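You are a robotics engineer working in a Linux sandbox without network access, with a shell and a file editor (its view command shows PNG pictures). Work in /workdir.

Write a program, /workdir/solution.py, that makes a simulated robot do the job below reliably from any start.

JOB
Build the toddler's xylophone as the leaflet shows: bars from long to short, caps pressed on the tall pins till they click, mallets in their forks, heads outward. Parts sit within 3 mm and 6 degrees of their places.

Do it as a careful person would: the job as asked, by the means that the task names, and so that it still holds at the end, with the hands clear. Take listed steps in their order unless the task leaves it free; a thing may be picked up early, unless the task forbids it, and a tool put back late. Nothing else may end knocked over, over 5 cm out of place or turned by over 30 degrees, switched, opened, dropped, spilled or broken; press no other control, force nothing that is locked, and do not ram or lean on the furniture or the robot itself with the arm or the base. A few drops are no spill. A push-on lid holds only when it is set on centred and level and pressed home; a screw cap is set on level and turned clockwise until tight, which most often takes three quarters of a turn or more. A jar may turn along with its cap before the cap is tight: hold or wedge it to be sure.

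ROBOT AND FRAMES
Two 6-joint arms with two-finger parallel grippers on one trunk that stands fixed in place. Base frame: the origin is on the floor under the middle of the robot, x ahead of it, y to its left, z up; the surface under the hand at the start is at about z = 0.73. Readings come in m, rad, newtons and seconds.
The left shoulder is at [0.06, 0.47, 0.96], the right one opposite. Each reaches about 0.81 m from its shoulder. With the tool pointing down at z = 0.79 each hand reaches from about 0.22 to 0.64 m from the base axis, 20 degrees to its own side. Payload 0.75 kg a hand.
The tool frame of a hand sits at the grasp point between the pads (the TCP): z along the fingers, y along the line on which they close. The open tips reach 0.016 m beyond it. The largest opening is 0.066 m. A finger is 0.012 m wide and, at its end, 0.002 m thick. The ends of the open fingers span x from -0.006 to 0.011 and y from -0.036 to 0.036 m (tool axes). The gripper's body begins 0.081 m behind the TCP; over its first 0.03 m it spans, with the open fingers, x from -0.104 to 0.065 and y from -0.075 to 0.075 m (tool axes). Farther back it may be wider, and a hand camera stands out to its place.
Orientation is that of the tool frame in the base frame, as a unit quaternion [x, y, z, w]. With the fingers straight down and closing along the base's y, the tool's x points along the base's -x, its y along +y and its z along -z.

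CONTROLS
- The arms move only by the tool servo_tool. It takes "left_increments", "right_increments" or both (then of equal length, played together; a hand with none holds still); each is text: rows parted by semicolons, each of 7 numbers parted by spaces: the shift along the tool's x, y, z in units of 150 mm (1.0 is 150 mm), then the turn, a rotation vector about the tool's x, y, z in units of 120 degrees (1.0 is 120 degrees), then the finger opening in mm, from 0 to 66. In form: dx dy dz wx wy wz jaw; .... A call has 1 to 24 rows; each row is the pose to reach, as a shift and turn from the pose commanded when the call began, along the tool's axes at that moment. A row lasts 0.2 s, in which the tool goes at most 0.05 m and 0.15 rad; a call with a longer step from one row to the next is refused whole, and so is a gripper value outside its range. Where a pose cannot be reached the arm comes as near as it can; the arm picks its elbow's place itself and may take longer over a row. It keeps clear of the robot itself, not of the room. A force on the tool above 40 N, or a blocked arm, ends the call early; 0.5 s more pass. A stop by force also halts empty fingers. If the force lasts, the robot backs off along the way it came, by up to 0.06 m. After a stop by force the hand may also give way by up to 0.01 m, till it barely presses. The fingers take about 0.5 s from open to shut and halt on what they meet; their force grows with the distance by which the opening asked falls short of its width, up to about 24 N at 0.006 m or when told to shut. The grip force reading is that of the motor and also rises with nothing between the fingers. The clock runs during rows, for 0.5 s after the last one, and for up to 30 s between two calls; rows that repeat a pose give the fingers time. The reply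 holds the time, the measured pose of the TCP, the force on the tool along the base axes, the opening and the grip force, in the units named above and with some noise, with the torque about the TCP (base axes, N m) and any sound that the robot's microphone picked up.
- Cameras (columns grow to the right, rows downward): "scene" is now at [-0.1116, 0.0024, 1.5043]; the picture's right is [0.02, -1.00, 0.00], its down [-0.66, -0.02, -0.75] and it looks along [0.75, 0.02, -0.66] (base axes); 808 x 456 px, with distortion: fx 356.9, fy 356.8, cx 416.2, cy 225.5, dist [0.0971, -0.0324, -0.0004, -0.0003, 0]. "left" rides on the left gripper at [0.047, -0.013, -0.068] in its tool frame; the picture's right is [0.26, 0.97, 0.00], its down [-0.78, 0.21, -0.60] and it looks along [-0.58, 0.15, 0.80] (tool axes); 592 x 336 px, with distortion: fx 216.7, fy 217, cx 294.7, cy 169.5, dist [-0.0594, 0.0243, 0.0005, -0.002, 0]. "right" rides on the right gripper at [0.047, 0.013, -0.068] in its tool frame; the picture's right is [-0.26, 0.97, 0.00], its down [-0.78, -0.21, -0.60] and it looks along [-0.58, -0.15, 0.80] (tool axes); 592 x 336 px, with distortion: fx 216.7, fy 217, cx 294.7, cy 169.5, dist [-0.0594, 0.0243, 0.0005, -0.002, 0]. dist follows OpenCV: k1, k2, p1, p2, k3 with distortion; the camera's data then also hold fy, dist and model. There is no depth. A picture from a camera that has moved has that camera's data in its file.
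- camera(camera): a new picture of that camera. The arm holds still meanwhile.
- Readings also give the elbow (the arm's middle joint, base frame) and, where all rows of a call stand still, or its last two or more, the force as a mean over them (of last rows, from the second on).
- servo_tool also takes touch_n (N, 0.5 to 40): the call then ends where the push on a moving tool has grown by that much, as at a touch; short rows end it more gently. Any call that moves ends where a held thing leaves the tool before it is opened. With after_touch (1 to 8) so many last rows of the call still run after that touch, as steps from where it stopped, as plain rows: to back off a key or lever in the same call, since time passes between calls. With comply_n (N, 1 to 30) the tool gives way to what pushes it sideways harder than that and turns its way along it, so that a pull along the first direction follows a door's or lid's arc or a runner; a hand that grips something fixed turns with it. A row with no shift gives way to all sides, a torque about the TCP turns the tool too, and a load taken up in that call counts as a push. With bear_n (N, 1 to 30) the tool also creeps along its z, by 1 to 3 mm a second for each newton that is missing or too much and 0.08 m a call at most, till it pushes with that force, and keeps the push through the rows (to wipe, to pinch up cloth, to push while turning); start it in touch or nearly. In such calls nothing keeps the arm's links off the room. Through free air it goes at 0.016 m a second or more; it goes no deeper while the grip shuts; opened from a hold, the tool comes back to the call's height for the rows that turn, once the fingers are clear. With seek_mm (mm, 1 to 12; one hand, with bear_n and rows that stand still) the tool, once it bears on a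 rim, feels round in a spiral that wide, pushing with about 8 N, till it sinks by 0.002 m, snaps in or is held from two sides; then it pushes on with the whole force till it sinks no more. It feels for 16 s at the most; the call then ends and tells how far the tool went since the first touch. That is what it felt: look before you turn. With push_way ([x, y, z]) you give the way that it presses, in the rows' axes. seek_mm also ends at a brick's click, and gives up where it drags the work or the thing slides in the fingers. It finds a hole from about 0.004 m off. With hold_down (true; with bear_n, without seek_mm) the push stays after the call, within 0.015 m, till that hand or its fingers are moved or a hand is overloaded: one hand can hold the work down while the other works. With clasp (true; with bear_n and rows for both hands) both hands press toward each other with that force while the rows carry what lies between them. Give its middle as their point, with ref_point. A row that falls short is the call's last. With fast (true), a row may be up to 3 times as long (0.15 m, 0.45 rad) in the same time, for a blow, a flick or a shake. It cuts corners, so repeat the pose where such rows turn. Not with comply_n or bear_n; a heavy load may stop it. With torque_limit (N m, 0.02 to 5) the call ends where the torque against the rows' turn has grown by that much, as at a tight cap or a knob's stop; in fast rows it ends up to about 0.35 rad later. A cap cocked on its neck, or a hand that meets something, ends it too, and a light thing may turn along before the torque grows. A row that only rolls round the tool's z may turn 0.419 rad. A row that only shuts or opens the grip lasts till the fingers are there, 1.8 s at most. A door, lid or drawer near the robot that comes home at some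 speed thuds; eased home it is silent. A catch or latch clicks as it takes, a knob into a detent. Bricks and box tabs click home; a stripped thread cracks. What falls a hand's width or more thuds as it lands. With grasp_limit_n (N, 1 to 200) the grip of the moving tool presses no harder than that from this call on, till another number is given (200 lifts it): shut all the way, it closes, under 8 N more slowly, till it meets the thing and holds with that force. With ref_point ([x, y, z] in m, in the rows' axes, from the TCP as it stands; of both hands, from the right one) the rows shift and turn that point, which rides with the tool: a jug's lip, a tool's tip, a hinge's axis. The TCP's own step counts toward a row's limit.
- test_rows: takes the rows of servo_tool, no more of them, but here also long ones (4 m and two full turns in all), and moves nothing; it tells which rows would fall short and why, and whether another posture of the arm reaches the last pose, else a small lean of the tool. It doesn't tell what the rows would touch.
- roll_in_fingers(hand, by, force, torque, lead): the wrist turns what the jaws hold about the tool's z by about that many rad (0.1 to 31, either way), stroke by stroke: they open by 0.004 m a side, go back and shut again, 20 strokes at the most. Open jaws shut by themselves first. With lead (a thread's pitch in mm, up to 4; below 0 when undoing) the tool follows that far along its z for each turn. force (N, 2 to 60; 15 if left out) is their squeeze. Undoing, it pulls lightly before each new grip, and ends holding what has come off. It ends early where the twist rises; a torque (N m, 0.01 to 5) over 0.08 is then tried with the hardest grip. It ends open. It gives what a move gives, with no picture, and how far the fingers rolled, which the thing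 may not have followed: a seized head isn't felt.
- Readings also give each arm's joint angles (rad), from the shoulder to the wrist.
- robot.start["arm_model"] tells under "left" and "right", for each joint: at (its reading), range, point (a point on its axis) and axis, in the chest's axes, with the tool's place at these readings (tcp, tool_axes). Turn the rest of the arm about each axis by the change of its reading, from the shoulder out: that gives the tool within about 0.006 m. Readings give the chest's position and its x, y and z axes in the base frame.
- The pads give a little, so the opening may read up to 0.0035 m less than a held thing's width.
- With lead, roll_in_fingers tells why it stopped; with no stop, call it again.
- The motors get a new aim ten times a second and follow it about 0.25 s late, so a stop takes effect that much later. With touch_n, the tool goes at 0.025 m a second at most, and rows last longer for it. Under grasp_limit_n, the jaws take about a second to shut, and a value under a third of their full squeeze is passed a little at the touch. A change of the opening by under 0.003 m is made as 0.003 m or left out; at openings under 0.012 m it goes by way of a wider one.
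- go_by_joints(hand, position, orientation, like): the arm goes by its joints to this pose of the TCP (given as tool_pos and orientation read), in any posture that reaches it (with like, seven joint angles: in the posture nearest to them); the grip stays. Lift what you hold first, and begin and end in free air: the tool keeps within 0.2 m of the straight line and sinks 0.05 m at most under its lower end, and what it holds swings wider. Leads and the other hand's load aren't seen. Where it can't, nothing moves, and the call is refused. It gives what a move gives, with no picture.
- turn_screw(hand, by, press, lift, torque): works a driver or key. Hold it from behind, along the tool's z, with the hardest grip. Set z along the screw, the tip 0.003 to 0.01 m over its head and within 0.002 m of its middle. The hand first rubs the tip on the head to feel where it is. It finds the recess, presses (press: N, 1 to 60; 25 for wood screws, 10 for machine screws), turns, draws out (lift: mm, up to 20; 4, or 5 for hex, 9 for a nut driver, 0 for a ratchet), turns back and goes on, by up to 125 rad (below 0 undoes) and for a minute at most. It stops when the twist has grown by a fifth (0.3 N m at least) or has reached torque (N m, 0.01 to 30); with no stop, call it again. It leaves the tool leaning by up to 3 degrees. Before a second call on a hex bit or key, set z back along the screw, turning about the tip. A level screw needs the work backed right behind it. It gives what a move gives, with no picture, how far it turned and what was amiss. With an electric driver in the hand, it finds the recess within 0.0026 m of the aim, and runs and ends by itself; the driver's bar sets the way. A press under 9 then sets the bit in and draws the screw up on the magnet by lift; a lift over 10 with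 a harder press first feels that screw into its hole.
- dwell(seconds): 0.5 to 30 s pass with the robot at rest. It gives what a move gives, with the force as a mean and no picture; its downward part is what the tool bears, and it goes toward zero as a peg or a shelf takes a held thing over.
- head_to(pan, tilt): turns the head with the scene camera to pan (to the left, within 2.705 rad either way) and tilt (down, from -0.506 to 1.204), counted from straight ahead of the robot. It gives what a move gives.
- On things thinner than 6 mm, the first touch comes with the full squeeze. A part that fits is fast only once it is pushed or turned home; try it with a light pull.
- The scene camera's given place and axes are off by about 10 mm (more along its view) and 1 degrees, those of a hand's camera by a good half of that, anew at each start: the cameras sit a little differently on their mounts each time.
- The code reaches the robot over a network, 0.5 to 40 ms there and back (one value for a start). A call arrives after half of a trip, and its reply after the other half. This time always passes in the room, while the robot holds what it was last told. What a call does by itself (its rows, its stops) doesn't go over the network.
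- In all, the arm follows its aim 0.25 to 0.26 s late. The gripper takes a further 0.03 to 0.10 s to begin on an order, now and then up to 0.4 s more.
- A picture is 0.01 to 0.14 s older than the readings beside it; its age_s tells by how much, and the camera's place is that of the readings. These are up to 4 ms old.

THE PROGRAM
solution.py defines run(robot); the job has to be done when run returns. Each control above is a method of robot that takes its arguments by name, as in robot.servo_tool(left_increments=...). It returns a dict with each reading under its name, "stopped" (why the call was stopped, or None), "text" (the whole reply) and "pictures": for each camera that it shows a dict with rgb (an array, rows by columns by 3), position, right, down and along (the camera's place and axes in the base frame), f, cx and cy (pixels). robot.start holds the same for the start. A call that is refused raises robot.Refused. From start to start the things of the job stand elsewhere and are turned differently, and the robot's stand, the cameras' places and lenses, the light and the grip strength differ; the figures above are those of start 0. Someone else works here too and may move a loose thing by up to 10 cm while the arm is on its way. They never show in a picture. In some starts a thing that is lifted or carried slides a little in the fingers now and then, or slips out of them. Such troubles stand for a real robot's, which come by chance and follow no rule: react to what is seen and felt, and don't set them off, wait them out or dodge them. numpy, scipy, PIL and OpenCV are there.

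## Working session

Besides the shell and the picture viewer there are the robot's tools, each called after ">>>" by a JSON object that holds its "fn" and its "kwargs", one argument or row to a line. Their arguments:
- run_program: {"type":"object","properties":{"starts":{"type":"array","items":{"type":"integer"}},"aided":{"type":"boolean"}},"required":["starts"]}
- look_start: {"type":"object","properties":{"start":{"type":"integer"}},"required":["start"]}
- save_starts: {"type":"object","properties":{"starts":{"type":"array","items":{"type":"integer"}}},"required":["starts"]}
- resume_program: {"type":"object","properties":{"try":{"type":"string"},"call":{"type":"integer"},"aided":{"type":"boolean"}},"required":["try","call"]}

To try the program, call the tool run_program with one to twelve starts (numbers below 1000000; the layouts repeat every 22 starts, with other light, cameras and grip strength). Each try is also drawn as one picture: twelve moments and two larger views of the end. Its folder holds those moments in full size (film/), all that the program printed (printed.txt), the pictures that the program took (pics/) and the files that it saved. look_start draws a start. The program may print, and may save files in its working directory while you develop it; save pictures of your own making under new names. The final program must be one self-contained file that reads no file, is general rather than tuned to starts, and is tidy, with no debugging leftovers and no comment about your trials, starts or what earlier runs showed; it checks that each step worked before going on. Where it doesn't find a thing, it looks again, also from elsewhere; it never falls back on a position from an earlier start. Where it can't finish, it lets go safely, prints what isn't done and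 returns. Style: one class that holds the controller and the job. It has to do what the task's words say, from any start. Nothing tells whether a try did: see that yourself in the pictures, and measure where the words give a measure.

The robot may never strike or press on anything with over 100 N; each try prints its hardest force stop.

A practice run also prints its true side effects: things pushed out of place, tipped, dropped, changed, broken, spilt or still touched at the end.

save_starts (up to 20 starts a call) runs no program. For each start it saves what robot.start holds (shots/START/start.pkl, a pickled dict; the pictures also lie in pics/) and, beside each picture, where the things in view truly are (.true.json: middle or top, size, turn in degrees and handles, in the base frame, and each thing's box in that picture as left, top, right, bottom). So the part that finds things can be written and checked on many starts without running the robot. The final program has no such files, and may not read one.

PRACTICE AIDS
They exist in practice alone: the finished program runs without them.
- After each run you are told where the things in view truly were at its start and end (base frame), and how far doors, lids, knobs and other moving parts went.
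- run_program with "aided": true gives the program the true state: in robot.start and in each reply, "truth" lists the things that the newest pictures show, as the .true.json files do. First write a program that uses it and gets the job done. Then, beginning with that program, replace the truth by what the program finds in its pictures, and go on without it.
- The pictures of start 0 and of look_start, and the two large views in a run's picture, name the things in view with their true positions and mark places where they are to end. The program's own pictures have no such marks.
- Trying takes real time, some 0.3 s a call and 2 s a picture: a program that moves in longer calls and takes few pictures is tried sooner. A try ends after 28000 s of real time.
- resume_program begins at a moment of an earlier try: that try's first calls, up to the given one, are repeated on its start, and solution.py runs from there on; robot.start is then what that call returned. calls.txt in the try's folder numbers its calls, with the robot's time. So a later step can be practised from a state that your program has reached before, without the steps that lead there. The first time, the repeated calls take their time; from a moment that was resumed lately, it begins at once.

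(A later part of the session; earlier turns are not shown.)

```bash
cd /workdir; cat src/a_geometry.py src/b_models.py
```

```text
"""Builds the toy xylophone: bars on the pins, caps on the tall pins, mallets in the forks.

The arms' readings are calibrated against the xylophone's frame, and every part is measured
with a hand camera before it is gripped and again in the grip. Lengths are in metres; the
world's axes are those of the robot's base, with z counted from the top of the mat.
"""
from contextlib import suppress
from functools import partial
from itertools import product
from types import SimpleNamespace

import cv2
import numpy as np
from scipy import ndimage
from scipy.spatial.transform import Rotation

MM = 0.001
DEG = np.pi / 180
EX, EY, EZ = np.eye(3)


# ---------------------------------------------------------------- poses

def turn(vector):
    return Rotation.from_rotvec(vector).as_matrix()


def about(axis, angle):
    return turn(np.multiply.outer(angle, axis))


def pose(rotation, position):
    shape = np.broadcast_shapes(np.shape(rotation)[:-2], np.shape(position)[:-1])
    T = np.zeros(shape + (4, 4))
    T[..., :3, :3], T[..., :3, 3], T[..., 3, 3] = rotation, position, 1
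    return T


def shift(x=0.0, y=0.0, z=0.0):
    return pose(np.eye(3), [x, y, z])


def flat(x, y, z, yaw):
    return pose(about(EZ, yaw), [x, y, z])


def heading(T):
    return np.arctan2(T[1, 0], T[0, 0])


def inv(T):
    return np.linalg.inv(T)


def apply(T, points):
    return np.asarray(points) @ np.swapaxes(T[..., :3, :3], -1, -2) + (
        T[:3, 3] if T.ndim == 2 else T[..., None, :3, 3])


def from_twist(x):
    return pose(turn(x[..., 3:]), x[..., :3])


def to_twist(T):
    return np.concatenate([T[..., :3, 3], Rotation.from_matrix(T[..., :3, :3]).as_rotvec()], -1)


def stride(poses):
    """The steps from pose to pose, as shares of what a plain row of the servo may be."""
    steps = to_twist(inv(poses[:-1]) @ poses[1:])
    return np.maximum(length(steps[:, :3]) / 0.05, length(steps[:, 3:]) / 0.15)


def length(v):
    return np.linalg.norm(v, axis=-1)


def unit(v):
    return v / np.maximum(length(v), 1e-12)[..., None]


def grid(*axes):
    """All combinations of the values, one to a row."""
    return np.stack(np.meshgrid(*axes, indexing="ij"), -1).reshape(-1, len(axes))


def lack(value, ample):
    """A cost that rises from 0 to 1 as the value falls from ample to nothing, and is endless below that."""
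    return np.where(value > 0, (1 - np.minimum(value / ample, 1)) ** 2, np.inf)


def spread(millimetres, degrees):
    """Covariance of a pose from its standard deviations."""
    return np.diag(np.r_[np.ones(3) * millimetres * MM, np.ones(3) * degrees * DEG] ** 2)


def spread_in(R, millimetres, degrees):
    """The same in a thing's own axes R, from standard deviations along the outer axes."""
    both = np.kron(np.eye(2), R[:3, :3])
    return both.T @ spread(np.array(millimetres), np.array(degrees)) @ both


def leaning(azimuth, tilt):
    """The tool's axes when it leans by tilt toward azimuth, with its camera on top."""
    return about(EZ, azimuth) @ about(EY, -np.asarray(tilt)) @ np.diag([1.0, -1.0, -1.0])


# ---------------------------------------------------------------- the arms

HANDS = ("left", "right")
SIDE = {"left": 1, "right": -1}
SHOULDER = {"left": np.array([0.06, 0.47, 0.96]), "right": np.array([0.06, -0.47, 0.96])}
UPPER_ARM, FOREARM, HAND_LENGTH = 0.3059, 0.3, 0.2
JOINT_LOW = np.array([-1.7, -1.0, 0.22, -2.2, 0.25, -3.0])
JOINT_HIGH = np.array([1.7, 1.40, 2.7, 2.2, 2.1, 3.0])
JOINT_SPARE = np.array([0.1, 0.014, 0.12, 0.3, 0.15, 0.04])      # beyond the working range, short of the stops
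JOINT_STIFFNESS = np.array([280, 280, 250, 85, 70, 70])          # N m per rad
JOINT_ZERO = np.array([0, 0.1974, -0.1974, 0, 0, 0])
MOUNT = {"left": from_twist(np.r_[0.0474, -0.013, -0.0677, np.radians([-31.15, -23.96, 72.41])]),
         "right": from_twist(np.r_[0.0474, 0.013, -0.0677, np.radians([-25.7, -33.38, 100.81])])}


def joint_signs(hand):
    return np.where([1, 0, 0, 1, 0, 1], -SIDE[hand], 1)


def forward(hand, q):
    """The tool's pose in the base frame. The joints turn about z, y, y, z, y, z in turn."""
    upper = about(EZ, q[..., 0]) @ about(EY, q[..., 1])
    fore = upper @ about(EY, q[..., 2])
    tool = fore @ about(EZ, q[..., 3]) @ about(EY, q[..., 4]) @ about(EZ, q[..., 5])
    reach = UPPER_ARM * upper[..., 2] + FOREARM * fore[..., 2] + HAND_LENGTH * tool[..., 2]
    return pose(tool, SHOULDER[hand] + reach)


def inverse(hand, T):
    """Joint angles for a tool pose, elbow up. Out of reach, the elbow's angle is negative."""
    wrist = T[..., :3, 3] - HAND_LENGTH * T[..., :3, 2] - SHOULDER[hand]
    waist = np.arctan2(wrist[..., 1], wrist[..., 0])
    cosine = ((wrist ** 2).sum(-1) - UPPER_ARM ** 2 - FOREARM ** 2) / (2 * UPPER_ARM * FOREARM)
    elbow = np.arccos(np.clip(cosine, -1, 1)) - np.maximum(cosine - 1, 0)
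    shoulder = (np.arctan2(length(wrist[..., :2]), wrist[..., 2])
                - np.arctan2(FOREARM * np.sin(elbow), UPPER_ARM + FOREARM * np.cos(elbow)))
    R = about(EY, -shoulder - elbow) @ about(EZ, -waist) @ T[..., :3, :3]
    return np.stack([waist, shoulder, elbow, np.arctan2(R[..., 1, 2], R[..., 0, 2]),
                     np.arccos(np.clip(R[..., 2, 2], -1, 1)), np.arctan2(R[..., 2, 1], -R[..., 2, 0])], -1)


def leeway(q):
    """How far the joints are from the ends of their working range."""
    return np.minimum(q - JOINT_LOW, JOINT_HIGH - q).min(-1)


def sagging(q):
    """By how much each joint's trail is scaled: the shoulder's grows with the arm's outreach."""
    scale = np.ones_like(q)
    scale[..., 1] = np.maximum(0.3, (np.sin(q[..., 1]) + np.sin(q[..., 1] + q[..., 2])) / 1.85)
    return scale


def raised(hand, q, height):
    """Joint angles for the tool that much higher, and drawn in a little."""
    T = forward(hand, q)
    inward = unit((SHOULDER[hand] - T[:3, 3]) * [1, 1, 0])
    above = inverse(hand, shift(*(height * (EZ + 0.25 * inward))) @ T)
    above[5] = q[5] + (above[5] - q[5] + np.pi) % (2 * np.pi) - np.pi
    return np.clip(above, JOINT_LOW, JOINT_HIGH)


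def lookout(hand, spot):
    azimuth, tilt, x, y, z = spot
    return pose(leaning(SIDE[hand] * azimuth * DEG, tilt * DEG), [x, SIDE[hand] * y, z])


# ---------------------------------------------------------------- shapes of the things
# The frame's own axes: x away from the robot, y to the left, origin under the plate's middle.

MAT_HEIGHT, TABLE, MAT_BORDER = 0.739, -9 * MM, 7 * MM
PLATE_NEAR, PLATE_FAR, PLATE_HALF_WIDTH = -91.1 * MM, 93 * MM, 185 * MM
PLATE_BOTTOM, PLATE_TOP = 2.2 * MM, 14.2 * MM
BAR_NAMES = ("red", "orange", "yellow", "green", "teal", "blue", "purple", "pink")
BAR_LENGTH = 0.16 * 2 ** (-np.array([0, 2, 4, 5, 7, 9, 11, 12]) / 24)
BAR_WIDTH, BAR_THICKNESS, HOLE_RADIUS = 24 * MM, 11 * MM, 3.5 * MM
HOLE_OFFSET = 0.276 * BAR_LENGTH
SLOT_X, SLOT_Y = 33.4 * MM, (3.5 - np.arange(8)) * 44 * MM
DOT_RADIUS = 8.7 * MM
RAILS = ((70.85 * MM, 0.0435), (-3.93 * MM, -0.0443))        # x at the middle, and slope
RAIL_TOP, RAIL_HALF_LENGTH, FELT_HALF_WIDTH = 32.9 * MM, 175.8 * MM, 6 * MM
BAR_SEAT, TALL_PIN, SHORT_PIN = RAIL_TOP + 6.5 * MM, RAIL_TOP + 22 * MM, RAIL_TOP + 16 * MM
CAP_RADIUS, CAP_HEIGHT, CAP_SEAT = 8 * MM, 14 * MM, RAIL_TOP + 20 * MM
FORK_X, FORK_Y, FORK_SEAT = -74.5 * MM, (35 * MM, 135 * MM), 15.5 * MM
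HEAD_Y, HEAD_RADIUS, HANDLE_RADIUS, HANDLE_LENGTH = 165.3 * MM, 13 * MM, 6.05 * MM, 148 * MM

WOOD = np.array([185.0, 150.0, 100.0])
DOT_COLOURS = np.array([[170, 35, 20], [205, 115, 15], [195, 160, 30], [80, 125, 40],
                        [45, 125, 105], [45, 80, 120], [110, 60, 120], [195, 125, 115]], float)
BAR_HUES = np.array([9, 27.5, 44.4, 88, 167, 208.5, 292, 359])
BAR_SATURATIONS = np.array([0.86, 0.82, 0.71, 0.59, 0.54, 0.42, 0.34, 0.31])
BAR_CHROMAS = np.array([145, 160, 150, 72, 68, 60, 42, 62])


def box(T, half):
    return SimpleNamespace(T=T, half=np.asarray(half, float))


def moved(T, boxes):
    return [box(T @ b.T, b.half) for b in boxes]


TRUNK_PLATE = box(shift(), [0.19, 1, 0.11])


def leaflet_box(mat):
    """The leaflet stands behind the mat's middle and leans back."""
    return box(mat.T @ pose(about(EY, 15 * DEG), [mat.half[0] + 5 * MM, 0, 0]) @ shift(0.03, 0, 0.13), [0.03, 0.19, 0.14])


def fork_boxes(x, y, floor):
    return [box(shift(x, y, floor + 11 * MM), np.array([12.5, 5, 11]) * MM)]


def frame_boxes():
    boxes = [box(shift(3 * MM, 0, PLATE_TOP / 2), [94 * MM, PLATE_HALF_WIDTH, PLATE_TOP / 2])]
    for x, slope in RAILS:
        boxes.append(box(flat(x, 0, RAIL_TOP / 2, -slope), [7 * MM, RAIL_HALF_LENGTH, RAIL_TOP / 2]))
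    for y, offset in zip(SLOT_Y, HOLE_OFFSET):
        for x, top in ((SLOT_X + offset, TALL_PIN), (SLOT_X - offset, SHORT_PIN)):
            boxes.append(box(shift(x, y, (top + RAIL_TOP) / 2), [2.5 * MM, 2.5 * MM, (top - RAIL_TOP) / 2]))
    for y in FORK_Y:
        boxes += fork_boxes(FORK_X, y, PLATE_TOP) + fork_boxes(FORK_X, -y, PLATE_TOP)
    return boxes


def bar_boxes(index):
    return [box(np.eye(4), [BAR_LENGTH[index] / 2, BAR_WIDTH / 2, BAR_THICKNESS / 2])]


def cap_boxes():
    return [box(np.eye(4), [0.9 * CAP_RADIUS, 0.9 * CAP_RADIUS, CAP_HEIGHT / 2])]


def mallet_boxes():
    """The mallet's origin is the middle of its head; the handle points along -x."""
    return [box(np.eye(4), [0.9 * HEAD_RADIUS] * 3),
            box(shift(-HANDLE_LENGTH / 2), [HANDLE_LENGTH / 2, HANDLE_RADIUS, HANDLE_RADIUS])]


def corners_of(boxes):
    return np.array([apply(b.T, grid(*[(-1, 1)] * 3) * b.half) for b in boxes])


def finger_pieces(jaw):
    """The fingers as convex pieces of eight corners each, in the tool's axes, tips first."""
    # Each cut: z, the x of its lower side, and x and y of its upper inner and outer corner.
    cuts = np.array([[16, -1, 9.1, -0.2, 9.1, 2], [-16, -12.4, 19, 2.5, 15.8, 15.7],
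                     [-45, -22.6, 27, 5.5, 21.5, 30], [-72, -27, 27, 10, 24, 36]]) * MM
    rings = np.stack([cuts[:, [1, 3, 0]], cuts[:, [1, 5, 0]], cuts[:, [2, 3, 0]], cuts[:, [4, 5, 0]]], 1) + jaw / 2 * EY
    return np.array([rings[k:k + 2].reshape(8, 3) * [1, side, 1] for k in range(3) for side in (1, -1)])


def body_pieces(hand):
    """The rest of the hand, a little larger than life: rail, motor, wrist, camera and camera block."""
    spans = np.array([[[-30, 30], [-79, 79], [-105, -69]], [[-30, 30], [-28, 28], [-150, -100]],
                      [[-45, 45], [-45, 45], [-240, -140]], [[25, 65], [0, 26 * SIDE[hand]], [-88, -62]],
                      [[-85, -25], [-15, 15], [-145, -115]]]) * MM
    block = box(pose(about(EY, 25 * DEG), np.array([-88, 0, -117]) * MM), np.array([24, 24, 17]) * MM)
    return np.concatenate([[grid(*span) for span in spans], corners_of([block])])


def clearances(pieces, poses, boxes, enough=0.04):
    """For each pose, the least gap between the convex pieces and the boxes (by separating axes)."""
    back = inv(np.array([b.T for b in boxes]))
    halves = np.array([b.half for b in boxes])
    ends = np.array([(a, a + bit) for bit in (1, 2, 4) for a in range(8) if not a & bit]).T
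    gaps = np.full(len(poses), enough)
    for first in range(0, len(poses), 50):
        corners = apply(back @ poses[first:first + 50, None], pieces.reshape(-1, 3))
        corners = corners.reshape(corners.shape[:2] + pieces.shape)
        rough = (np.maximum(corners.min(3), -corners.max(3)) - halves[:, None]).max(-1)
        at, which, piece = np.nonzero(rough < enough)
        near = corners[at, which, piece]
        edges = near[:, ends[1]] - near[:, ends[0]]
        faces = np.cross(edges[:, [0, 3, 4, 7, 0, 3]], edges[:, [4, 7, 8, 11, 8, 11]])
        axes = unit(np.concatenate([faces] + [np.cross(edges, axis) for axis in (EX, EY, EZ)], 1) + 1e-12)
        spans = axes @ np.swapaxes(near, 1, 2)
        fine = np.maximum(spans.min(2), -spans.max(2)) - (abs(axes) * halves[which, None]).sum(-1)
        np.minimum.at(gaps, first + at, np.maximum(fine.max(1, initial=-1), rough[at, which, piece]))
    return gaps


# ---------------------------------------------------------------- outlines for fitting
# An outline has a row for each point: its place, the edge's direction, the way out of the thing,
# and the mix of colours that grows outward (zeros where any change of colour will do).

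def edge(a, b, outward, mix=(0, 0, 0), step=4 * MM):
    a, b = np.asarray(a, float), np.asarray(b, float)
    count = max(2, int(length(b - a) / step))
    points = a + np.outer((np.arange(count) + 0.5) / count, b - a)
    return np.c_[points, np.tile(np.r_[unit(b - a), outward, mix], (count, 1))]


def ring(centre, radius, mix=(0, 0, 0), count=16):
    angle = np.arange(count) * 2 * np.pi / count
    out = np.c_[np.cos(angle), np.sin(angle), 0 * angle]
    return np.c_[centre + radius * out, np.cross(EZ, out), out, np.tile(mix, (count, 1))]


def carried(outline, T):
    rows = (outline.reshape(-1, 4, 3) @ T[:3, :3].T).reshape(-1, 12)
    return np.c_[rows[:, :3] + T[:3, 3], rows[:, 3:9], outline[:, 9:]]


def frame_outline(seated, eye):
    """The frame's edges and dots, with the parts that are on it."""
    rows = [carried(part.outline(apply(inv(part.seat), eye)), part.seat)[::2] for part in seated]
    widening = RAILS[0][1] * PLATE_HALF_WIDTH
    corners = np.array([[PLATE_FAR - widening, -PLATE_HALF_WIDTH, 0], [PLATE_FAR + widening, PLATE_HALF_WIDTH, 0],
                        [PLATE_NEAR, PLATE_HALF_WIDTH, 0], [PLATE_NEAR, -PLATE_HALF_WIDTH, 0]])
    for a, b in zip(corners, np.roll(corners, -1, 0)):
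        rounded, out = 12 * MM * unit(b - a), np.cross(unit(b - a), EZ)
        level = EZ * (PLATE_TOP if (eye - a) @ out < 0 else PLATE_BOTTOM)
        rows.append(edge(a + rounded + level, b - rounded + level, out, (-0.8, -0.2, 0.3)))
    for x, slope in RAILS:
        middle, along = np.array([x, 0, RAIL_TOP]), RAIL_HALF_LENGTH * np.array([slope, 1, 0])
        for side in (1, -1):
            across = side * FELT_HALF_WIDTH * EX
            rows.append(edge(middle + across - along, middle + across + along, side * EX, (0.6, 0.4, 0)))
            end = middle + side * along
            rows.append(edge(end - 4 * MM * EX, end + 4 * MM * EX, side * EY, (0.6, 0.4, 0), 2 * MM))
    for y, colour in zip(SLOT_Y, DOT_COLOURS):
        mix = WOOD - colour
        rows.append(ring([SLOT_X, y, PLATE_TOP], DOT_RADIUS, unit(mix - 0.7 * WOOD * (mix @ WOOD) / (WOOD @ WOOD))))
    return np.vstack(rows)


def finger_outline(jaw, eye):
    rows, lighter = [], (0.5, 0.3, 0.4)
    for side in (1, -1):
        def at(x, y, z):
            return np.array([x * MM, side * (jaw / 2 + y * MM), z * MM])
        rows.append(edge(at(9.5, 2.67, 14.1), at(14.26, 12.9, -9.6), EX, lighter, 1.3 * MM))
        if side * eye[1] < jaw / 2 - 2 * MM:
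            rows.append(edge(at(-1.7, 0.11, 13.2), at(-16.44, 4.22, -27.7), -EX, lighter, 1.8 * MM))
            rows.append(edge(at(7.2, -0.17, 16), at(1.3, -0.17, 16), EZ, lighter, 0.9 * MM))
    return np.vstack(rows)


def bar_outline(index, eye):
    half = np.array([BAR_LENGTH[index], BAR_WIDTH, BAR_THICKNESS]) / 2
    rows = []
    for along, first, second in ((0, 1, 2), (1, 2, 0), (2, 0, 1)):
        for signs in grid((1, -1), (1, -1)):
            out = np.zeros(3)
            out[[first, second]] = signs
            facing = (eye - out * half) * out > 0
            if facing.sum() == 1:
                reach = np.eye(3)[along] * (half - 1.5 * MM)
                rows.append(edge(out * half - reach, out * half + reach, out, step=(3 if along == 0 else 1.5) * MM))
    for end in (1, -1):
        rows.append(ring([end * HOLE_OFFSET[index], 0, np.copysign(half[2], eye[2])], HOLE_RADIUS, count=14))
    return np.vstack(rows)


def turned_outline(eye, profile, count, step):
    """The silhouette of a convex thing that is round about z. The profile gives radii and heights, upward."""
    radii, heights = np.transpose(profile)
    faces = np.vstack([[0, -1], np.c_[np.diff(heights), -np.diff(radii)], [0, 1]])
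    rows = []
    for k, (radius, z) in enumerate(profile):
        rim = ring([0, 0, z], radius, count=count)
        outs = [unit(rim[:, 6:9] * sideways + EZ * upward) for sideways, upward in faces[k:k + 2]]
        rim[:, 6:9] = unit(outs[0] + outs[1])
        rows.append(rim[np.not_equal(*[((eye - rim[:, :3]) * out).sum(1) > 0 for out in outs])])
    if length(eye[:2]) > radii[0]:
        for angle in np.arctan2(eye[1], eye[0]) + np.array([1, -1]) * np.arccos(radii[0] / length(eye[:2])):
            out = np.array([np.cos(angle), np.sin(angle), 0])
            rows.append(edge(radii[0] * out + heights[0] * EZ, radii[0] * out + heights[1] * EZ, out, step=step))
    return np.vstack(rows)


def cap_outline(eye):
    """A cap's hole is at its -z end; the other end is bevelled."""
    half = CAP_HEIGHT / 2
    rows = turned_outline(eye, ((CAP_RADIUS, -half), (CAP_RADIUS, half - 3 * MM), (0.8 * CAP_RADIUS, half)), 48, 2 * MM)
    close_above = length(eye) < 0.104 and unit(eye)[2] > 0.9
    return np.vstack([rows, ring(half * EZ, 0.8 * CAP_RADIUS, count=48)]) if close_above else rows


def mallet_outline(eye):
    lying = about(EY, -90 * DEG)
    handle = turned_outline(eye @ lying, ((HANDLE_RADIUS, HEAD_RADIUS + 2 * MM), (HANDLE_RADIUS, HANDLE_LENGTH)), 20, 2.5 * MM)
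    handle = handle[handle[:, 2] > HEAD_RADIUS + 2.5 * MM]
    red = 0.98 * HEAD_RADIUS
    sine = red / length(eye)
    head = ring([0, 0, red * sine], red * np.sqrt(1 - sine ** 2), (-0.6, 0.8, 0), 48)
    facing = turn(unit(np.cross(EZ, eye)) * np.arccos(unit(eye)[2]))
    return np.vstack([carried(handle, pose(lying, np.zeros(3))), carried(head, pose(facing, np.zeros(3)))])


# ---------------------------------------------------------------- the parts and their places
# A grip is the tool's pose in a part's axes. Each comes with a cost: 0 for the best of them.

PAD = np.array([4, 0, 13.5]) * MM        # the spot between the fingertips that is brought to a part's middle
TIP = np.array([0, 0, 16]) * MM          # the spot with which the shut fingers press
SIGHT = about(EY, 28 * DEG)              # turns the hand camera's line of sight to that spot onto the tool's z
JAW_SPARE = 9 * MM
UPSIDE_DOWN = pose(about(EY, np.pi), np.zeros(3))


def bar_grips():
    along, tilt = grid(np.arange(-35, 46, 10) * MM, np.arange(-55, 56, 5) * DEG).T
    grips = pose(leaning(0 * tilt, tilt), np.outer(along, EX) + 1.5 * MM * EZ) @ shift(*-PAD)
    return grips, ((along - 5 * MM) / 0.025) ** 2


def cap_grips():
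    higher, tilt = grid((0, 3 * MM), np.arange(-180, 180, 5) * DEG).T
    return pose(leaning(0 * tilt, tilt), np.outer(higher * np.sign(np.cos(tilt)), EZ)) @ shift(*-PAD), 1.0 * (higher > 0)


def mallet_grips():
    on_handle = grid(np.arange(-65, -19, 5) * MM, (0, np.pi), np.arange(-55, 56, 5) * DEG)
    on_head = grid([0], np.arange(-90, 91, 6) * DEG, np.arange(-180, 180, 6) * DEG)
    along, azimuth, tilt = np.vstack([on_handle, on_head]).T
    grips = pose(leaning(azimuth, tilt), np.outer(along, EX)) @ shift(*(4 * MM * EZ - PAD))
    pieces = np.concatenate([finger_pieces(2 * HEAD_RADIUS), body_pieces("left"), body_pieces("right")])
    clear = (along < 0) | (clearances(pieces, grips, mallet_boxes()[1:]) > 3 * MM)
    return grips[clear], np.where(along < 0, 0, 1.5)[clear]


def new_part(kind, index=None):
    """A part's pose T is None while it is held or isn't known; its seat is its pose on the frame.

    Its symmetries are the turns that leave it as it is, its rests the ways that it can lie on a level,
    its tumbles the ways that it can have fallen, and its marks the points that have to meet the frame.
    """
    part = SimpleNamespace(kind=kind, index=index, name=kind, T=None, seat=None, in_hand=None, failures=0, shoves=0)
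    yaws = np.arange(0, 360, 15) * DEG
    if kind == "bar":
        part.name, part.boxes, part.outline = BAR_NAMES[index] + " bar", bar_boxes(index), partial(bar_outline, index)
        part.grips, part.costs = bar_grips()
        part.symmetries = pose(about(EZ, [0, np.pi]), np.zeros(3))
        part.rests = pose(about(EZ, yaws[:12]), EZ * BAR_THICKNESS / 2)
        part.tumbles = about(EX, np.arange(-75, 91, 15) * DEG)
        part.marks = np.array([[end * HOLE_OFFSET[index], 0, -BAR_THICKNESS / 2] for end in (1, -1)])
    elif kind == "cap":
        part.boxes, part.outline = cap_boxes(), cap_outline
        part.grips, part.costs = cap_grips()
        part.symmetries = pose(about(EZ, yaws), np.zeros(3))
        part.rests = np.concatenate([[shift(z=CAP_HEIGHT / 2)], pose(about(EZ, yaws) @ about(EY, 90 * DEG), EZ * CAP_RADIUS)])
        part.tumbles = part.rests[[0, *range(1, 25, 2)], :3, :3]
        part.marks = np.array([[0, 0, -CAP_HEIGHT / 2]])
    else:
        part.boxes, part.outline = mallet_boxes(), mallet_outline
        part.grips, part.costs = mallet_grips()
        part.symmetries = pose(about(EX, np.arange(0, 360, 6) * DEG), np.zeros(3))
        part.rests = pose(about(EZ, yaws) @ about(EY, (HANDLE_RADIUS - HEAD_RADIUS) / HANDLE_LENGTH), EZ * HEAD_RADIUS)
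        part.tumbles = [np.eye(3)]
        part.marks = np.array([[y - HEAD_Y, 0, 0] for y in FORK_Y])
    return part


def width_in(part, grip):
    """How wide the fingers have to be to pass the part."""
    if part.kind == "mallet":
        return 2 * np.where(apply(grip, [PAD])[..., 0, 0] > -HEAD_RADIUS, HEAD_RADIUS, HANDLE_RADIUS)
    if part.kind == "cap":
        return np.full(grip.shape[:-2], 2 * CAP_RADIUS)
    skew = np.round(np.arcsin(abs(grip[..., 0, 1])) / (6 * DEG)) * 6 * DEG
    return BAR_WIDTH / np.cos(skew) + 26 * MM * np.tan(skew)


def askew(tools, skew):
    """The tool's poses with the fingertips levelled and turned about the vertical."""
    across = tools[..., :3, 1]
    middle = apply(tools, [PAD])[..., 0, :] - 11 * MM * tools[..., :3, 2] * [1, 1, 0]
    swing = about(EZ, skew) @ turn(np.cross(across, unit(across * [1, 1, 0])))
    return pose(swing, middle) @ pose(np.eye(3), -middle) @ tools


def pushed(T, spot, way, radius):
    """The poses through which a thing of that radius slides from T when a finger takes a spot of it along the way."""
    poses = [T]
    for touch in np.linspace(spot, spot + way, 12, endpoint=False):
        arm = (touch - poses[-1][:3, 3]) * [1, 1, 0]
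        swing = np.cross(arm, way / 12)[2] / (radius ** 2 + arm @ arm)
        poses.append(flat(*(touch + way / 12), swing) @ shift(*-touch) @ poses[-1])
    return poses[1:]


def new_places():
    """The places on the frame in the order of the leaflet."""
    def place(kind, index, name, seat):
        return SimpleNamespace(kind=kind, index=index, name=name, seat=seat, part=None, clicked=False, done=False)

    bars = [place("bar", k, f"the {name} bar", shift(SLOT_X, SLOT_Y[k], BAR_SEAT))
            for k, name in enumerate(BAR_NAMES)]
    caps = [place("cap", k, f"the {name} bar's cap", shift(SLOT_X + HOLE_OFFSET[k], SLOT_Y[k], CAP_SEAT))
            for k, name in enumerate(BAR_NAMES)]
    mallets = [place("mallet", None, f"the {hand} mallet", flat(FORK_X, side * HEAD_Y, PLATE_TOP + FORK_SEAT, side * np.pi / 2))
               for hand, side in SIDE.items()]
    return bars + caps + mallets
```

```bash
cd /workdir; cat src/c_vision.py
```

```text
# ---------------------------------------------------------------- pictures

def make_view(picture, T, balance):
    """A picture with its lens and the camera's pose T; `free` marks what the hand doesn't hide."""
    image = picture["rgb"].astype(np.float32) * np.float32(balance)
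    return SimpleNamespace(image=image, T=T, free=np.ones(image.shape[:2], np.uint8),
                           focal=np.array([picture["f"], picture["fy"]]),
                           centre=np.array([picture["cx"], picture["cy"]]), lens=picture["dist"])


def project(view, points):
    """Pixels of points given in the camera's axes."""
    depth = np.maximum(points[..., 2], 1e-4)
    x, y = points[..., 0] / depth, points[..., 1] / depth
    r = np.minimum(x * x + y * y, 4)
    k1, k2, p1, p2, k3 = view.lens
    gain = 1 + r * (k1 + r * (k2 + r * k3))
    bent = np.stack([x * gain + 2 * p1 * x * y + p2 * (r + 2 * x * x),
                     y * gain + p1 * (r + 2 * y * y) + 2 * p2 * x * y], -1)
    return np.clip(bent * view.focal + view.centre, -1e4, 1e4)


def pixels_of(view, points):
    return project(view, apply(inv(view.T), points))


def on_level(view, pixels, height):
    """The points at that height which the pixels show."""
    normalized = (np.float64(pixels).reshape(-1, 1, 2) - view.centre) / view.focal
    rays = cv2.undistortPoints(normalized, np.eye(3), np.asarray(view.lens))[:, 0]
    rays = np.c_[rays, np.ones(len(rays))] @ view.T[:3, :3].T
    return view.T[:3, 3] + rays * ((height - view.T[2, 3]) / np.minimum(rays[:, 2], -0.02))[:, None]


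def sample(image, pixels, smooth=cv2.INTER_CUBIC):
    if not pixels.size:
        return np.zeros(pixels.shape[:-1] + image.shape[2:], image.dtype)
    rows = np.float32(pixels).reshape(-1, pixels.shape[-2], 2)
    values = cv2.remap(image, rows, None, smooth, borderMode=cv2.BORDER_REPLICATE)
    return values.reshape(pixels.shape[:-1] + image.shape[2:])


def in_sight(view, pixels):
    size = np.array(view.free.shape[::-1])
    inside = ((pixels > 3) & (pixels < size - 4)).all(-1)
    return inside & (sample(view.free, pixels, cv2.INTER_NEAREST) > 0)


def hide(view, corners, margin=3):
    """Marks the convex thing with these corners, in the camera's axes, as being in the way."""
    points = corners[:, None] + (corners - corners[:, None]) * np.linspace(0, 0.5, 9)[:, None, None, None]
    points = points.reshape(-1, 3)
    points = points[length(points[:, :2]) < 2.5 * points[:, 2]]
    if len(points) > 2:
        outline = cv2.convexHull(np.int32(np.round(project(view, points))))
        cv2.fillConvexPoly(view.free, outline, 0)
        cv2.polylines(view.free, [outline], True, 0, 2 * margin)


def shadowed(points, eye, boxes):
    """Which points lie behind one of the boxes, seen from the eye."""
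    if not boxes:
        return np.zeros(len(points), bool)
    back = inv(np.array([b.T for b in boxes]))
    half = np.array([b.half for b in boxes])[:, None] + MM
    start = apply(back, points)
    ray = unit(apply(back, eye[None]) - start) + 1e-9
    first, second = (-half - start) / ray, (half - start) / ray
    enter, leave = np.minimum(first, second).max(-1), np.maximum(first, second).min(-1)
    return ((enter < leave) & (leave > 3 * MM)).any(0)


def traced(view, outline, T, boxes):
    """The outline's rows that no box hides, with their pixels and outward normals."""
    to_camera = inv(view.T) @ T
    rows = outline(inv(to_camera)[:3, 3])
    rows = rows[~shadowed(apply(T, rows[:, :3]), view.T[:3, 3], boxes)]
    pixels = project(view, apply(to_camera, rows[:, :3]))
    along, out = (project(view, apply(to_camera, rows[:, :3] + 1e-4 * rows[:, k:k + 3])) - pixels for k in (3, 6))
    normals = unit(along)[:, ::-1] * [1, -1]
    return rows, pixels, normals * np.where((normals * out).sum(1) < 0, -1, 1)[:, None]


def steepness(change, mixes):
    return np.where(mixes.any(-1), (change * mixes).sum(-1), length(change) * 0.7)


def find_edges(image, pixels, normals, mixes, reach):
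    """Looks along each normal for the nearest strong edge: its offset in pixels, and if there is one."""
    steps = np.arange(-reach - 1.5, reach + 1.51, 0.25)
    line = pixels[:, None] + normals[:, None] * steps[:, None]
    profile = np.mean([sample(image, line + k * normals[:, None, ::-1] * [1, -1]) for k in (-0.8, 0, 0.8)], 0)
    slope = ndimage.gaussian_filter1d(profile, 2, axis=1, order=1) * 4
    strength = steepness(slope, mixes[:, None])
    peak = (strength[:, 5:-5] >= strength[:, 4:-6]) & (strength[:, 5:-5] >= strength[:, 6:-4])
    weighted = strength[:, 5:-5] * peak * np.exp(-0.5 * (steps[5:-5] / reach) ** 2)
    best, each = np.argmax(weighted, 1) + 5, np.arange(len(pixels))
    before, top, after = (strength[each, best + k] for k in (-1, 0, 1))
    offsets = steps[best] + 0.25 * np.clip(0.5 * (before - after) / (before - 2 * top + after - 1e-9), -1, 1)
    return offsets, (weighted.max(1) > 0) & (top > 5)


def fit_outline(views, outline, expected, covariance, reaches, start=None, boxes=()):
    """Moves a thing's pose till its outline lies on the edges in the views.

    The covariance, in the thing's own axes, tells how far it may be from the expected pose.
    The result has the pose, its covariance, the number and share of the points that agree,
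    and the strain: the squared distance from the expected pose in standard deviations.
    """
    T = expected if start is None else start
    prior = inv(covariance)
    information, count, total = prior, 0, 1
    for reach in reaches:
        slopes, offsets, total = [np.zeros((0, 6))], [np.zeros(0)], 0
        for view in views:
            rows, pixels, normals = traced(view, outline, T, boxes)
            keep = in_sight(view, pixels)
            if keep.sum() < 3:
                continue
            rows, pixels, normals = rows[keep], pixels[keep], normals[keep]
            offset, found = find_edges(view.image, pixels, normals, rows[:, 9:], reach)
            to_camera = inv(view.T) @ T
            pull = np.stack([((project(view, apply(to_camera, rows[:, :3] + 1e-5 * axis)) - pixels) * normals).sum(1)
                             for axis in (EX, EY, EZ)], -1) / 1e-5
            slopes.append(np.c_[pull, np.cross(rows[:, :3], pull)][found])
            offsets.append(offset[found])
            total += len(rows)
        slopes, offsets = np.vstack(slopes), np.concatenate(offsets)
        astray, step = to_twist(inv(expected) @ T), np.zeros(6)
        for scale in (2, 1, 0.5, 0.3, 0.3):
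            weights = 1 / (1 + ((offsets - slopes @ step) / (scale * reach)) ** 2) / (0.3 + 0.2 * reach) ** 2
            information = slopes.T @ (slopes * weights[:, None]) + prior
            step = np.linalg.solve(information, slopes.T @ (weights * offsets) - prior @ astray)
        T = T @ from_twist(step)
        count = int((abs(offsets - slopes @ step) < 0.7).sum())
    return SimpleNamespace(T=T, covariance=inv(information), count=count, share=count / max(total, 1),
                           strain=(astray + step) @ prior @ (astray + step))


def best_placements(views, outline, candidates, count=1, blur=2.5):
    """Of poses that are turned much alike, those that lay the outline on the strongest edges."""
    scores = np.zeros(len(candidates))
    for view in views:
        rows, _, normals = traced(view, outline, candidates[len(candidates) // 2], ())
        every = max(1, len(rows) // 120)
        rows, across = rows[::every], blur * normals[::every]
        soft = cv2.GaussianBlur(view.image, (0, 0), blur)
        for first in range(0, len(candidates), 4000):
            pixels = project(view, apply(inv(view.T) @ candidates[first:first + 4000], rows[:, :3]))
            rise = sample(soft, pixels + across, cv2.INTER_LINEAR) - sample(soft, pixels - across, cv2.INTER_LINEAR)
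            strength = np.sqrt(np.clip(steepness(rise, rows[:, 9:]), 0, 60))
            scores[first:first + 4000] += (strength * in_sight(view, pixels)).sum(1)
    best = []
    for _ in range(count):
        best.append(candidates[np.argmax(scores)])
        scores[length(candidates[:, :3, 3] - best[-1][:3, 3]) < 0.02] = 0
    return best


# ---------------------------------------------------------------- finding the parts

def colouring(rgb):
    """Hue in degrees, chroma and saturation."""
    red, green, blue = np.moveaxis(rgb, -1, 0)
    first, second = red - (green + blue) / 2, 0.866 * (green - blue)
    return np.degrees(np.arctan2(second, first)), np.hypot(first, second), 1 - rgb.min(-1) / (rgb.max(-1) + 1)


def hue_gap(first, second):
    return abs((first - second + 180) % 360 - 180)


def colour_at(view, points):
    """The middling colour of those of the points that are in sight, or None."""
    pixels = pixels_of(view, points)
    pixels = pixels[in_sight(view, pixels)]
    return np.median(sample(view.image, pixels, cv2.INTER_LINEAR), 0) if len(pixels) > 2 else None


def patches(view, mask, height):
    """The patches of a mask, laid on a level: middle, heading, length, width and area of each."""
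    mask = cv2.morphologyEx(np.uint8(mask) & view.free, cv2.MORPH_OPEN, np.ones((3, 3), np.uint8))
    for contour in cv2.findContours(mask, cv2.RETR_EXTERNAL, cv2.CHAIN_APPROX_SIMPLE)[0]:
        if cv2.contourArea(contour) > 20:
            points = np.float32(on_level(view, contour, height)[:, :2] / MM)
            middle, sides, angle = cv2.minAreaRect(points)
            if length(np.array(middle) * MM - view.T[:2, 3]) < 1.7 * (view.T[2, 3] - height):
                yield SimpleNamespace(middle=np.array(middle) * MM, heading=(angle + 90 * (sides[1] > sides[0])) * DEG,
                                      long=max(sides) * MM, wide=min(sides) * MM, area=cv2.contourArea(points) * MM ** 2)


def bar_named(view, index, T):
    """Tells whether the face that a bar at T would show has that bar's colour."""
    eye = apply(inv(T), view.T[:3, 3])
    face = grid(np.linspace(-0.45, 0.45, 24) * BAR_LENGTH[index], (-7 * MM, 7 * MM), [np.copysign(5 * MM, eye[2])])
    colour = colour_at(view, apply(T, face))
    if colour is None:
        return False
    hue, chroma, saturation = colouring(colour)
    gaps = np.hypot(hue_gap(hue, BAR_HUES) / 12, (saturation - BAR_SATURATIONS) / 0.3)
    return gaps.argmin() == index and gaps.min() < 2.5 and chroma > 0.45 * BAR_CHROMAS[index]


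def bar_guesses(view, index, floor):
    """Poses where patches of the bar's colour and shape lie, best first."""
    hue, chroma, _ = view.colours
    near = hue_gap(hue, BAR_HUES[index]) < (11, 8, 9, 30, 22, 16, 35, 18)[index]
    guesses, full = [], BAR_LENGTH[index]
    for level in (1.1, 0.9, 0.72, 0.55, 0.4):
        for patch in patches(view, near & (chroma > level * BAR_CHROMAS[index]), BAR_THICKNESS):
            if 0.04 < patch.long < full + 0.025 and 0.016 < patch.wide < 0.045 and patch.area > 0.6 * patch.long * patch.wide:
                guesses.append((abs(patch.long - full) / 3 + abs(patch.wide - BAR_WIDTH), patch))
    taken = []
    for _, patch in sorted(guesses, key=lambda guess: guess[0]):
        if all(length(patch.middle - other) > 0.025 for other in taken):
            taken.append(patch.middle)
            height = floor(patch.middle) + BAR_THICKNESS
            top = on_level(view, pixels_of(view, np.r_[patch.middle, BAR_THICKNESS]), height)[0]
            slack = max(full - patch.long, 0) / 2 + 6 * MM
            moves = grid(np.arange(-slack, slack, 1.5 * MM), np.arange(-6, 7, 1.5) * MM, np.arange(-4, 5, 2) * DEG)
            around = flat(*top[:2], height - BAR_THICKNESS / 2, patch.heading) @ pose(about(EZ, moves[:, 2]), moves * [1, 1, 0])
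            yield best_placements([view], partial(bar_outline, index), around, blur=1.3)[0]


def cap_coloured(view, T):
    """Tells whether a cap at T would be whitish, and stand out from what is round it."""
    across = ring(np.zeros(3), 1, count=16)[:, :3] @ view.T[:3, :3].T
    inside = colour_at(view, T[:3, 3] + 5 * MM * across)
    pixels = pixels_of(view, T[:3, 3] + 15 * MM * across)
    if inside is None or not (inside[2] > 0.7 * inside[1] > 60 and 0.82 * inside[0] < inside[1] < 1.1 * inside[0]):
        return False
    return (length(sample(view.image, pixels, cv2.INTER_LINEAR) - inside) > 25).mean() > 0.7


def cap_guesses(view, floor):
    """Places of whitish spots of a cap's size."""
    white, taken = view.smooth.min(-1), []
    pale = view.colours[2] < 0.33
    for level in (95, 120, 145, 170):
        for patch in patches(view, pale & (white > level), CAP_HEIGHT / 2):
            if 9 * MM < patch.wide < 24 * MM and patch.long < 40 * MM and all(length(patch.middle - other) > 0.012 for other in taken):
                taken.append(patch.middle)
                seen = pixels_of(view, np.r_[patch.middle, CAP_HEIGHT / 2])
                yield on_level(view, seen, floor(patch.middle) + CAP_HEIGHT / 2)[0]


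def hole_shown(view, T):
    """Looks at the end of a cap that faces the camera: is its middle darker than all of its rim? None if it can't be seen."""
    eye = apply(inv(T), view.T[:3, 3])
    middle = np.copysign(CAP_HEIGHT / 2, eye[2]) * EZ
    if abs(unit(eye - middle)[2]) < 0.35 or not in_sight(view, pixels_of(view, apply(T, [middle])))[0]:
        return None
    inner, rim = (sample(view.image, pixels_of(view, apply(T, points))).sum(-1)
                  for points in (middle + grid(*[np.arange(-2, 2.1, 0.5) * MM] * 2, [0]), ring(middle, 5 * MM)[:, :3]))
    return bool(inner.min() < 0.78 * np.sort(rim)[1])


def cap_upset(view, T):
    """Tells whether the end of a cap that faces the camera shows it to be the other way round."""
    hole = hole_shown(view, T)
    return hole is not None and hole == (apply(inv(T), view.T[:3, 3])[2] > 0)


def mallet_guesses(view, floor):
    """Poses of mallets with their heads at round red patches."""
    hue, chroma, saturation = view.colours
    for patch in patches(view, (hue_gap(hue, 6) < 13) & (saturation > 0.5) & (chroma > 45), FORK_SEAT):
        if 16 * MM < patch.wide < 36 * MM and patch.long < 50 * MM:
            height = floor(patch.middle) + FORK_SEAT
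            head = on_level(view, pixels_of(view, np.r_[patch.middle, FORK_SEAT]), height)[0]
            turned = pose(about(EZ, np.arange(0, 360, 1.5) * DEG), head)
            pixels = project(view, apply(inv(view.T) @ turned, grid(-np.arange(0.02, 0.14, 0.005), (0, 0.011, -0.011), [0])))
            warmth = (sample(view.smooth, pixels, cv2.INTER_LINEAR) @ [1, 0.5, -1]).reshape(len(turned), -1, 3)
            ridge = np.clip(warmth[..., 0] - warmth[..., 1:].max(-1), -10, 40) * in_sight(view, pixels)[:, ::3]
            yield turned[ridge.sum(1).argmax()]


def mallet_coloured(view, T):
    colour = colour_at(view, T[:3, 3] + ring(np.zeros(3), 7 * MM)[:, :3] @ view.T[:3, :3].T)
    return colour is None or bool(hue_gap(colouring(colour)[0], 6) < 15 and colouring(colour)[2] > 0.4)


def looks_like(view, part, T):
    if part.kind == "bar":
        return bar_named(view, part.index, T)
    return cap_coloured(view, T) if part.kind == "cap" else mallet_coloured(view, T)


def guesses_for(view, part, floor):
    if not hasattr(view, "colours"):
        view.smooth = cv2.GaussianBlur(view.image, (0, 0), 1)
        view.colours = colouring(view.smooth)
    if part.kind == "bar":
        return bar_guesses(view, part.index, floor)
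    return (shift(*spot) for spot in cap_guesses(view, floor)) if part.kind == "cap" else mallet_guesses(view, floor)


def top_view(views, spots):
    """The middling colour that the views show at each spot of a level; zero where none shows it."""
    layers = []
    for view in views:
        pixels = pixels_of(view, spots.reshape(-1, 3)).reshape(spots.shape[:-1] + (2,))
        seen = in_sight(view, pixels) & (length(spots[..., :2] - view.T[:2, 3]) < 1.4 * view.T[2, 3])
        layers.append(np.ma.array(sample(view.image, pixels, cv2.INTER_LINEAR), mask=np.repeat(~seen[..., None], 3, -1)))
    return np.ma.median(np.ma.stack(layers), 0).filled(0)


def box_round(points, low, high):
    """The least upright box round the points, with its x nearest to the world's."""
    middle, sides, angle = cv2.minAreaRect(np.float32(points[:, :2]))
    quarters = int(round(angle / 90))
    return box(flat(*middle, (low + high) / 2, (angle - 90 * quarters) * DEG), np.r_[np.roll(sides, quarters), high - low] / 2)
```

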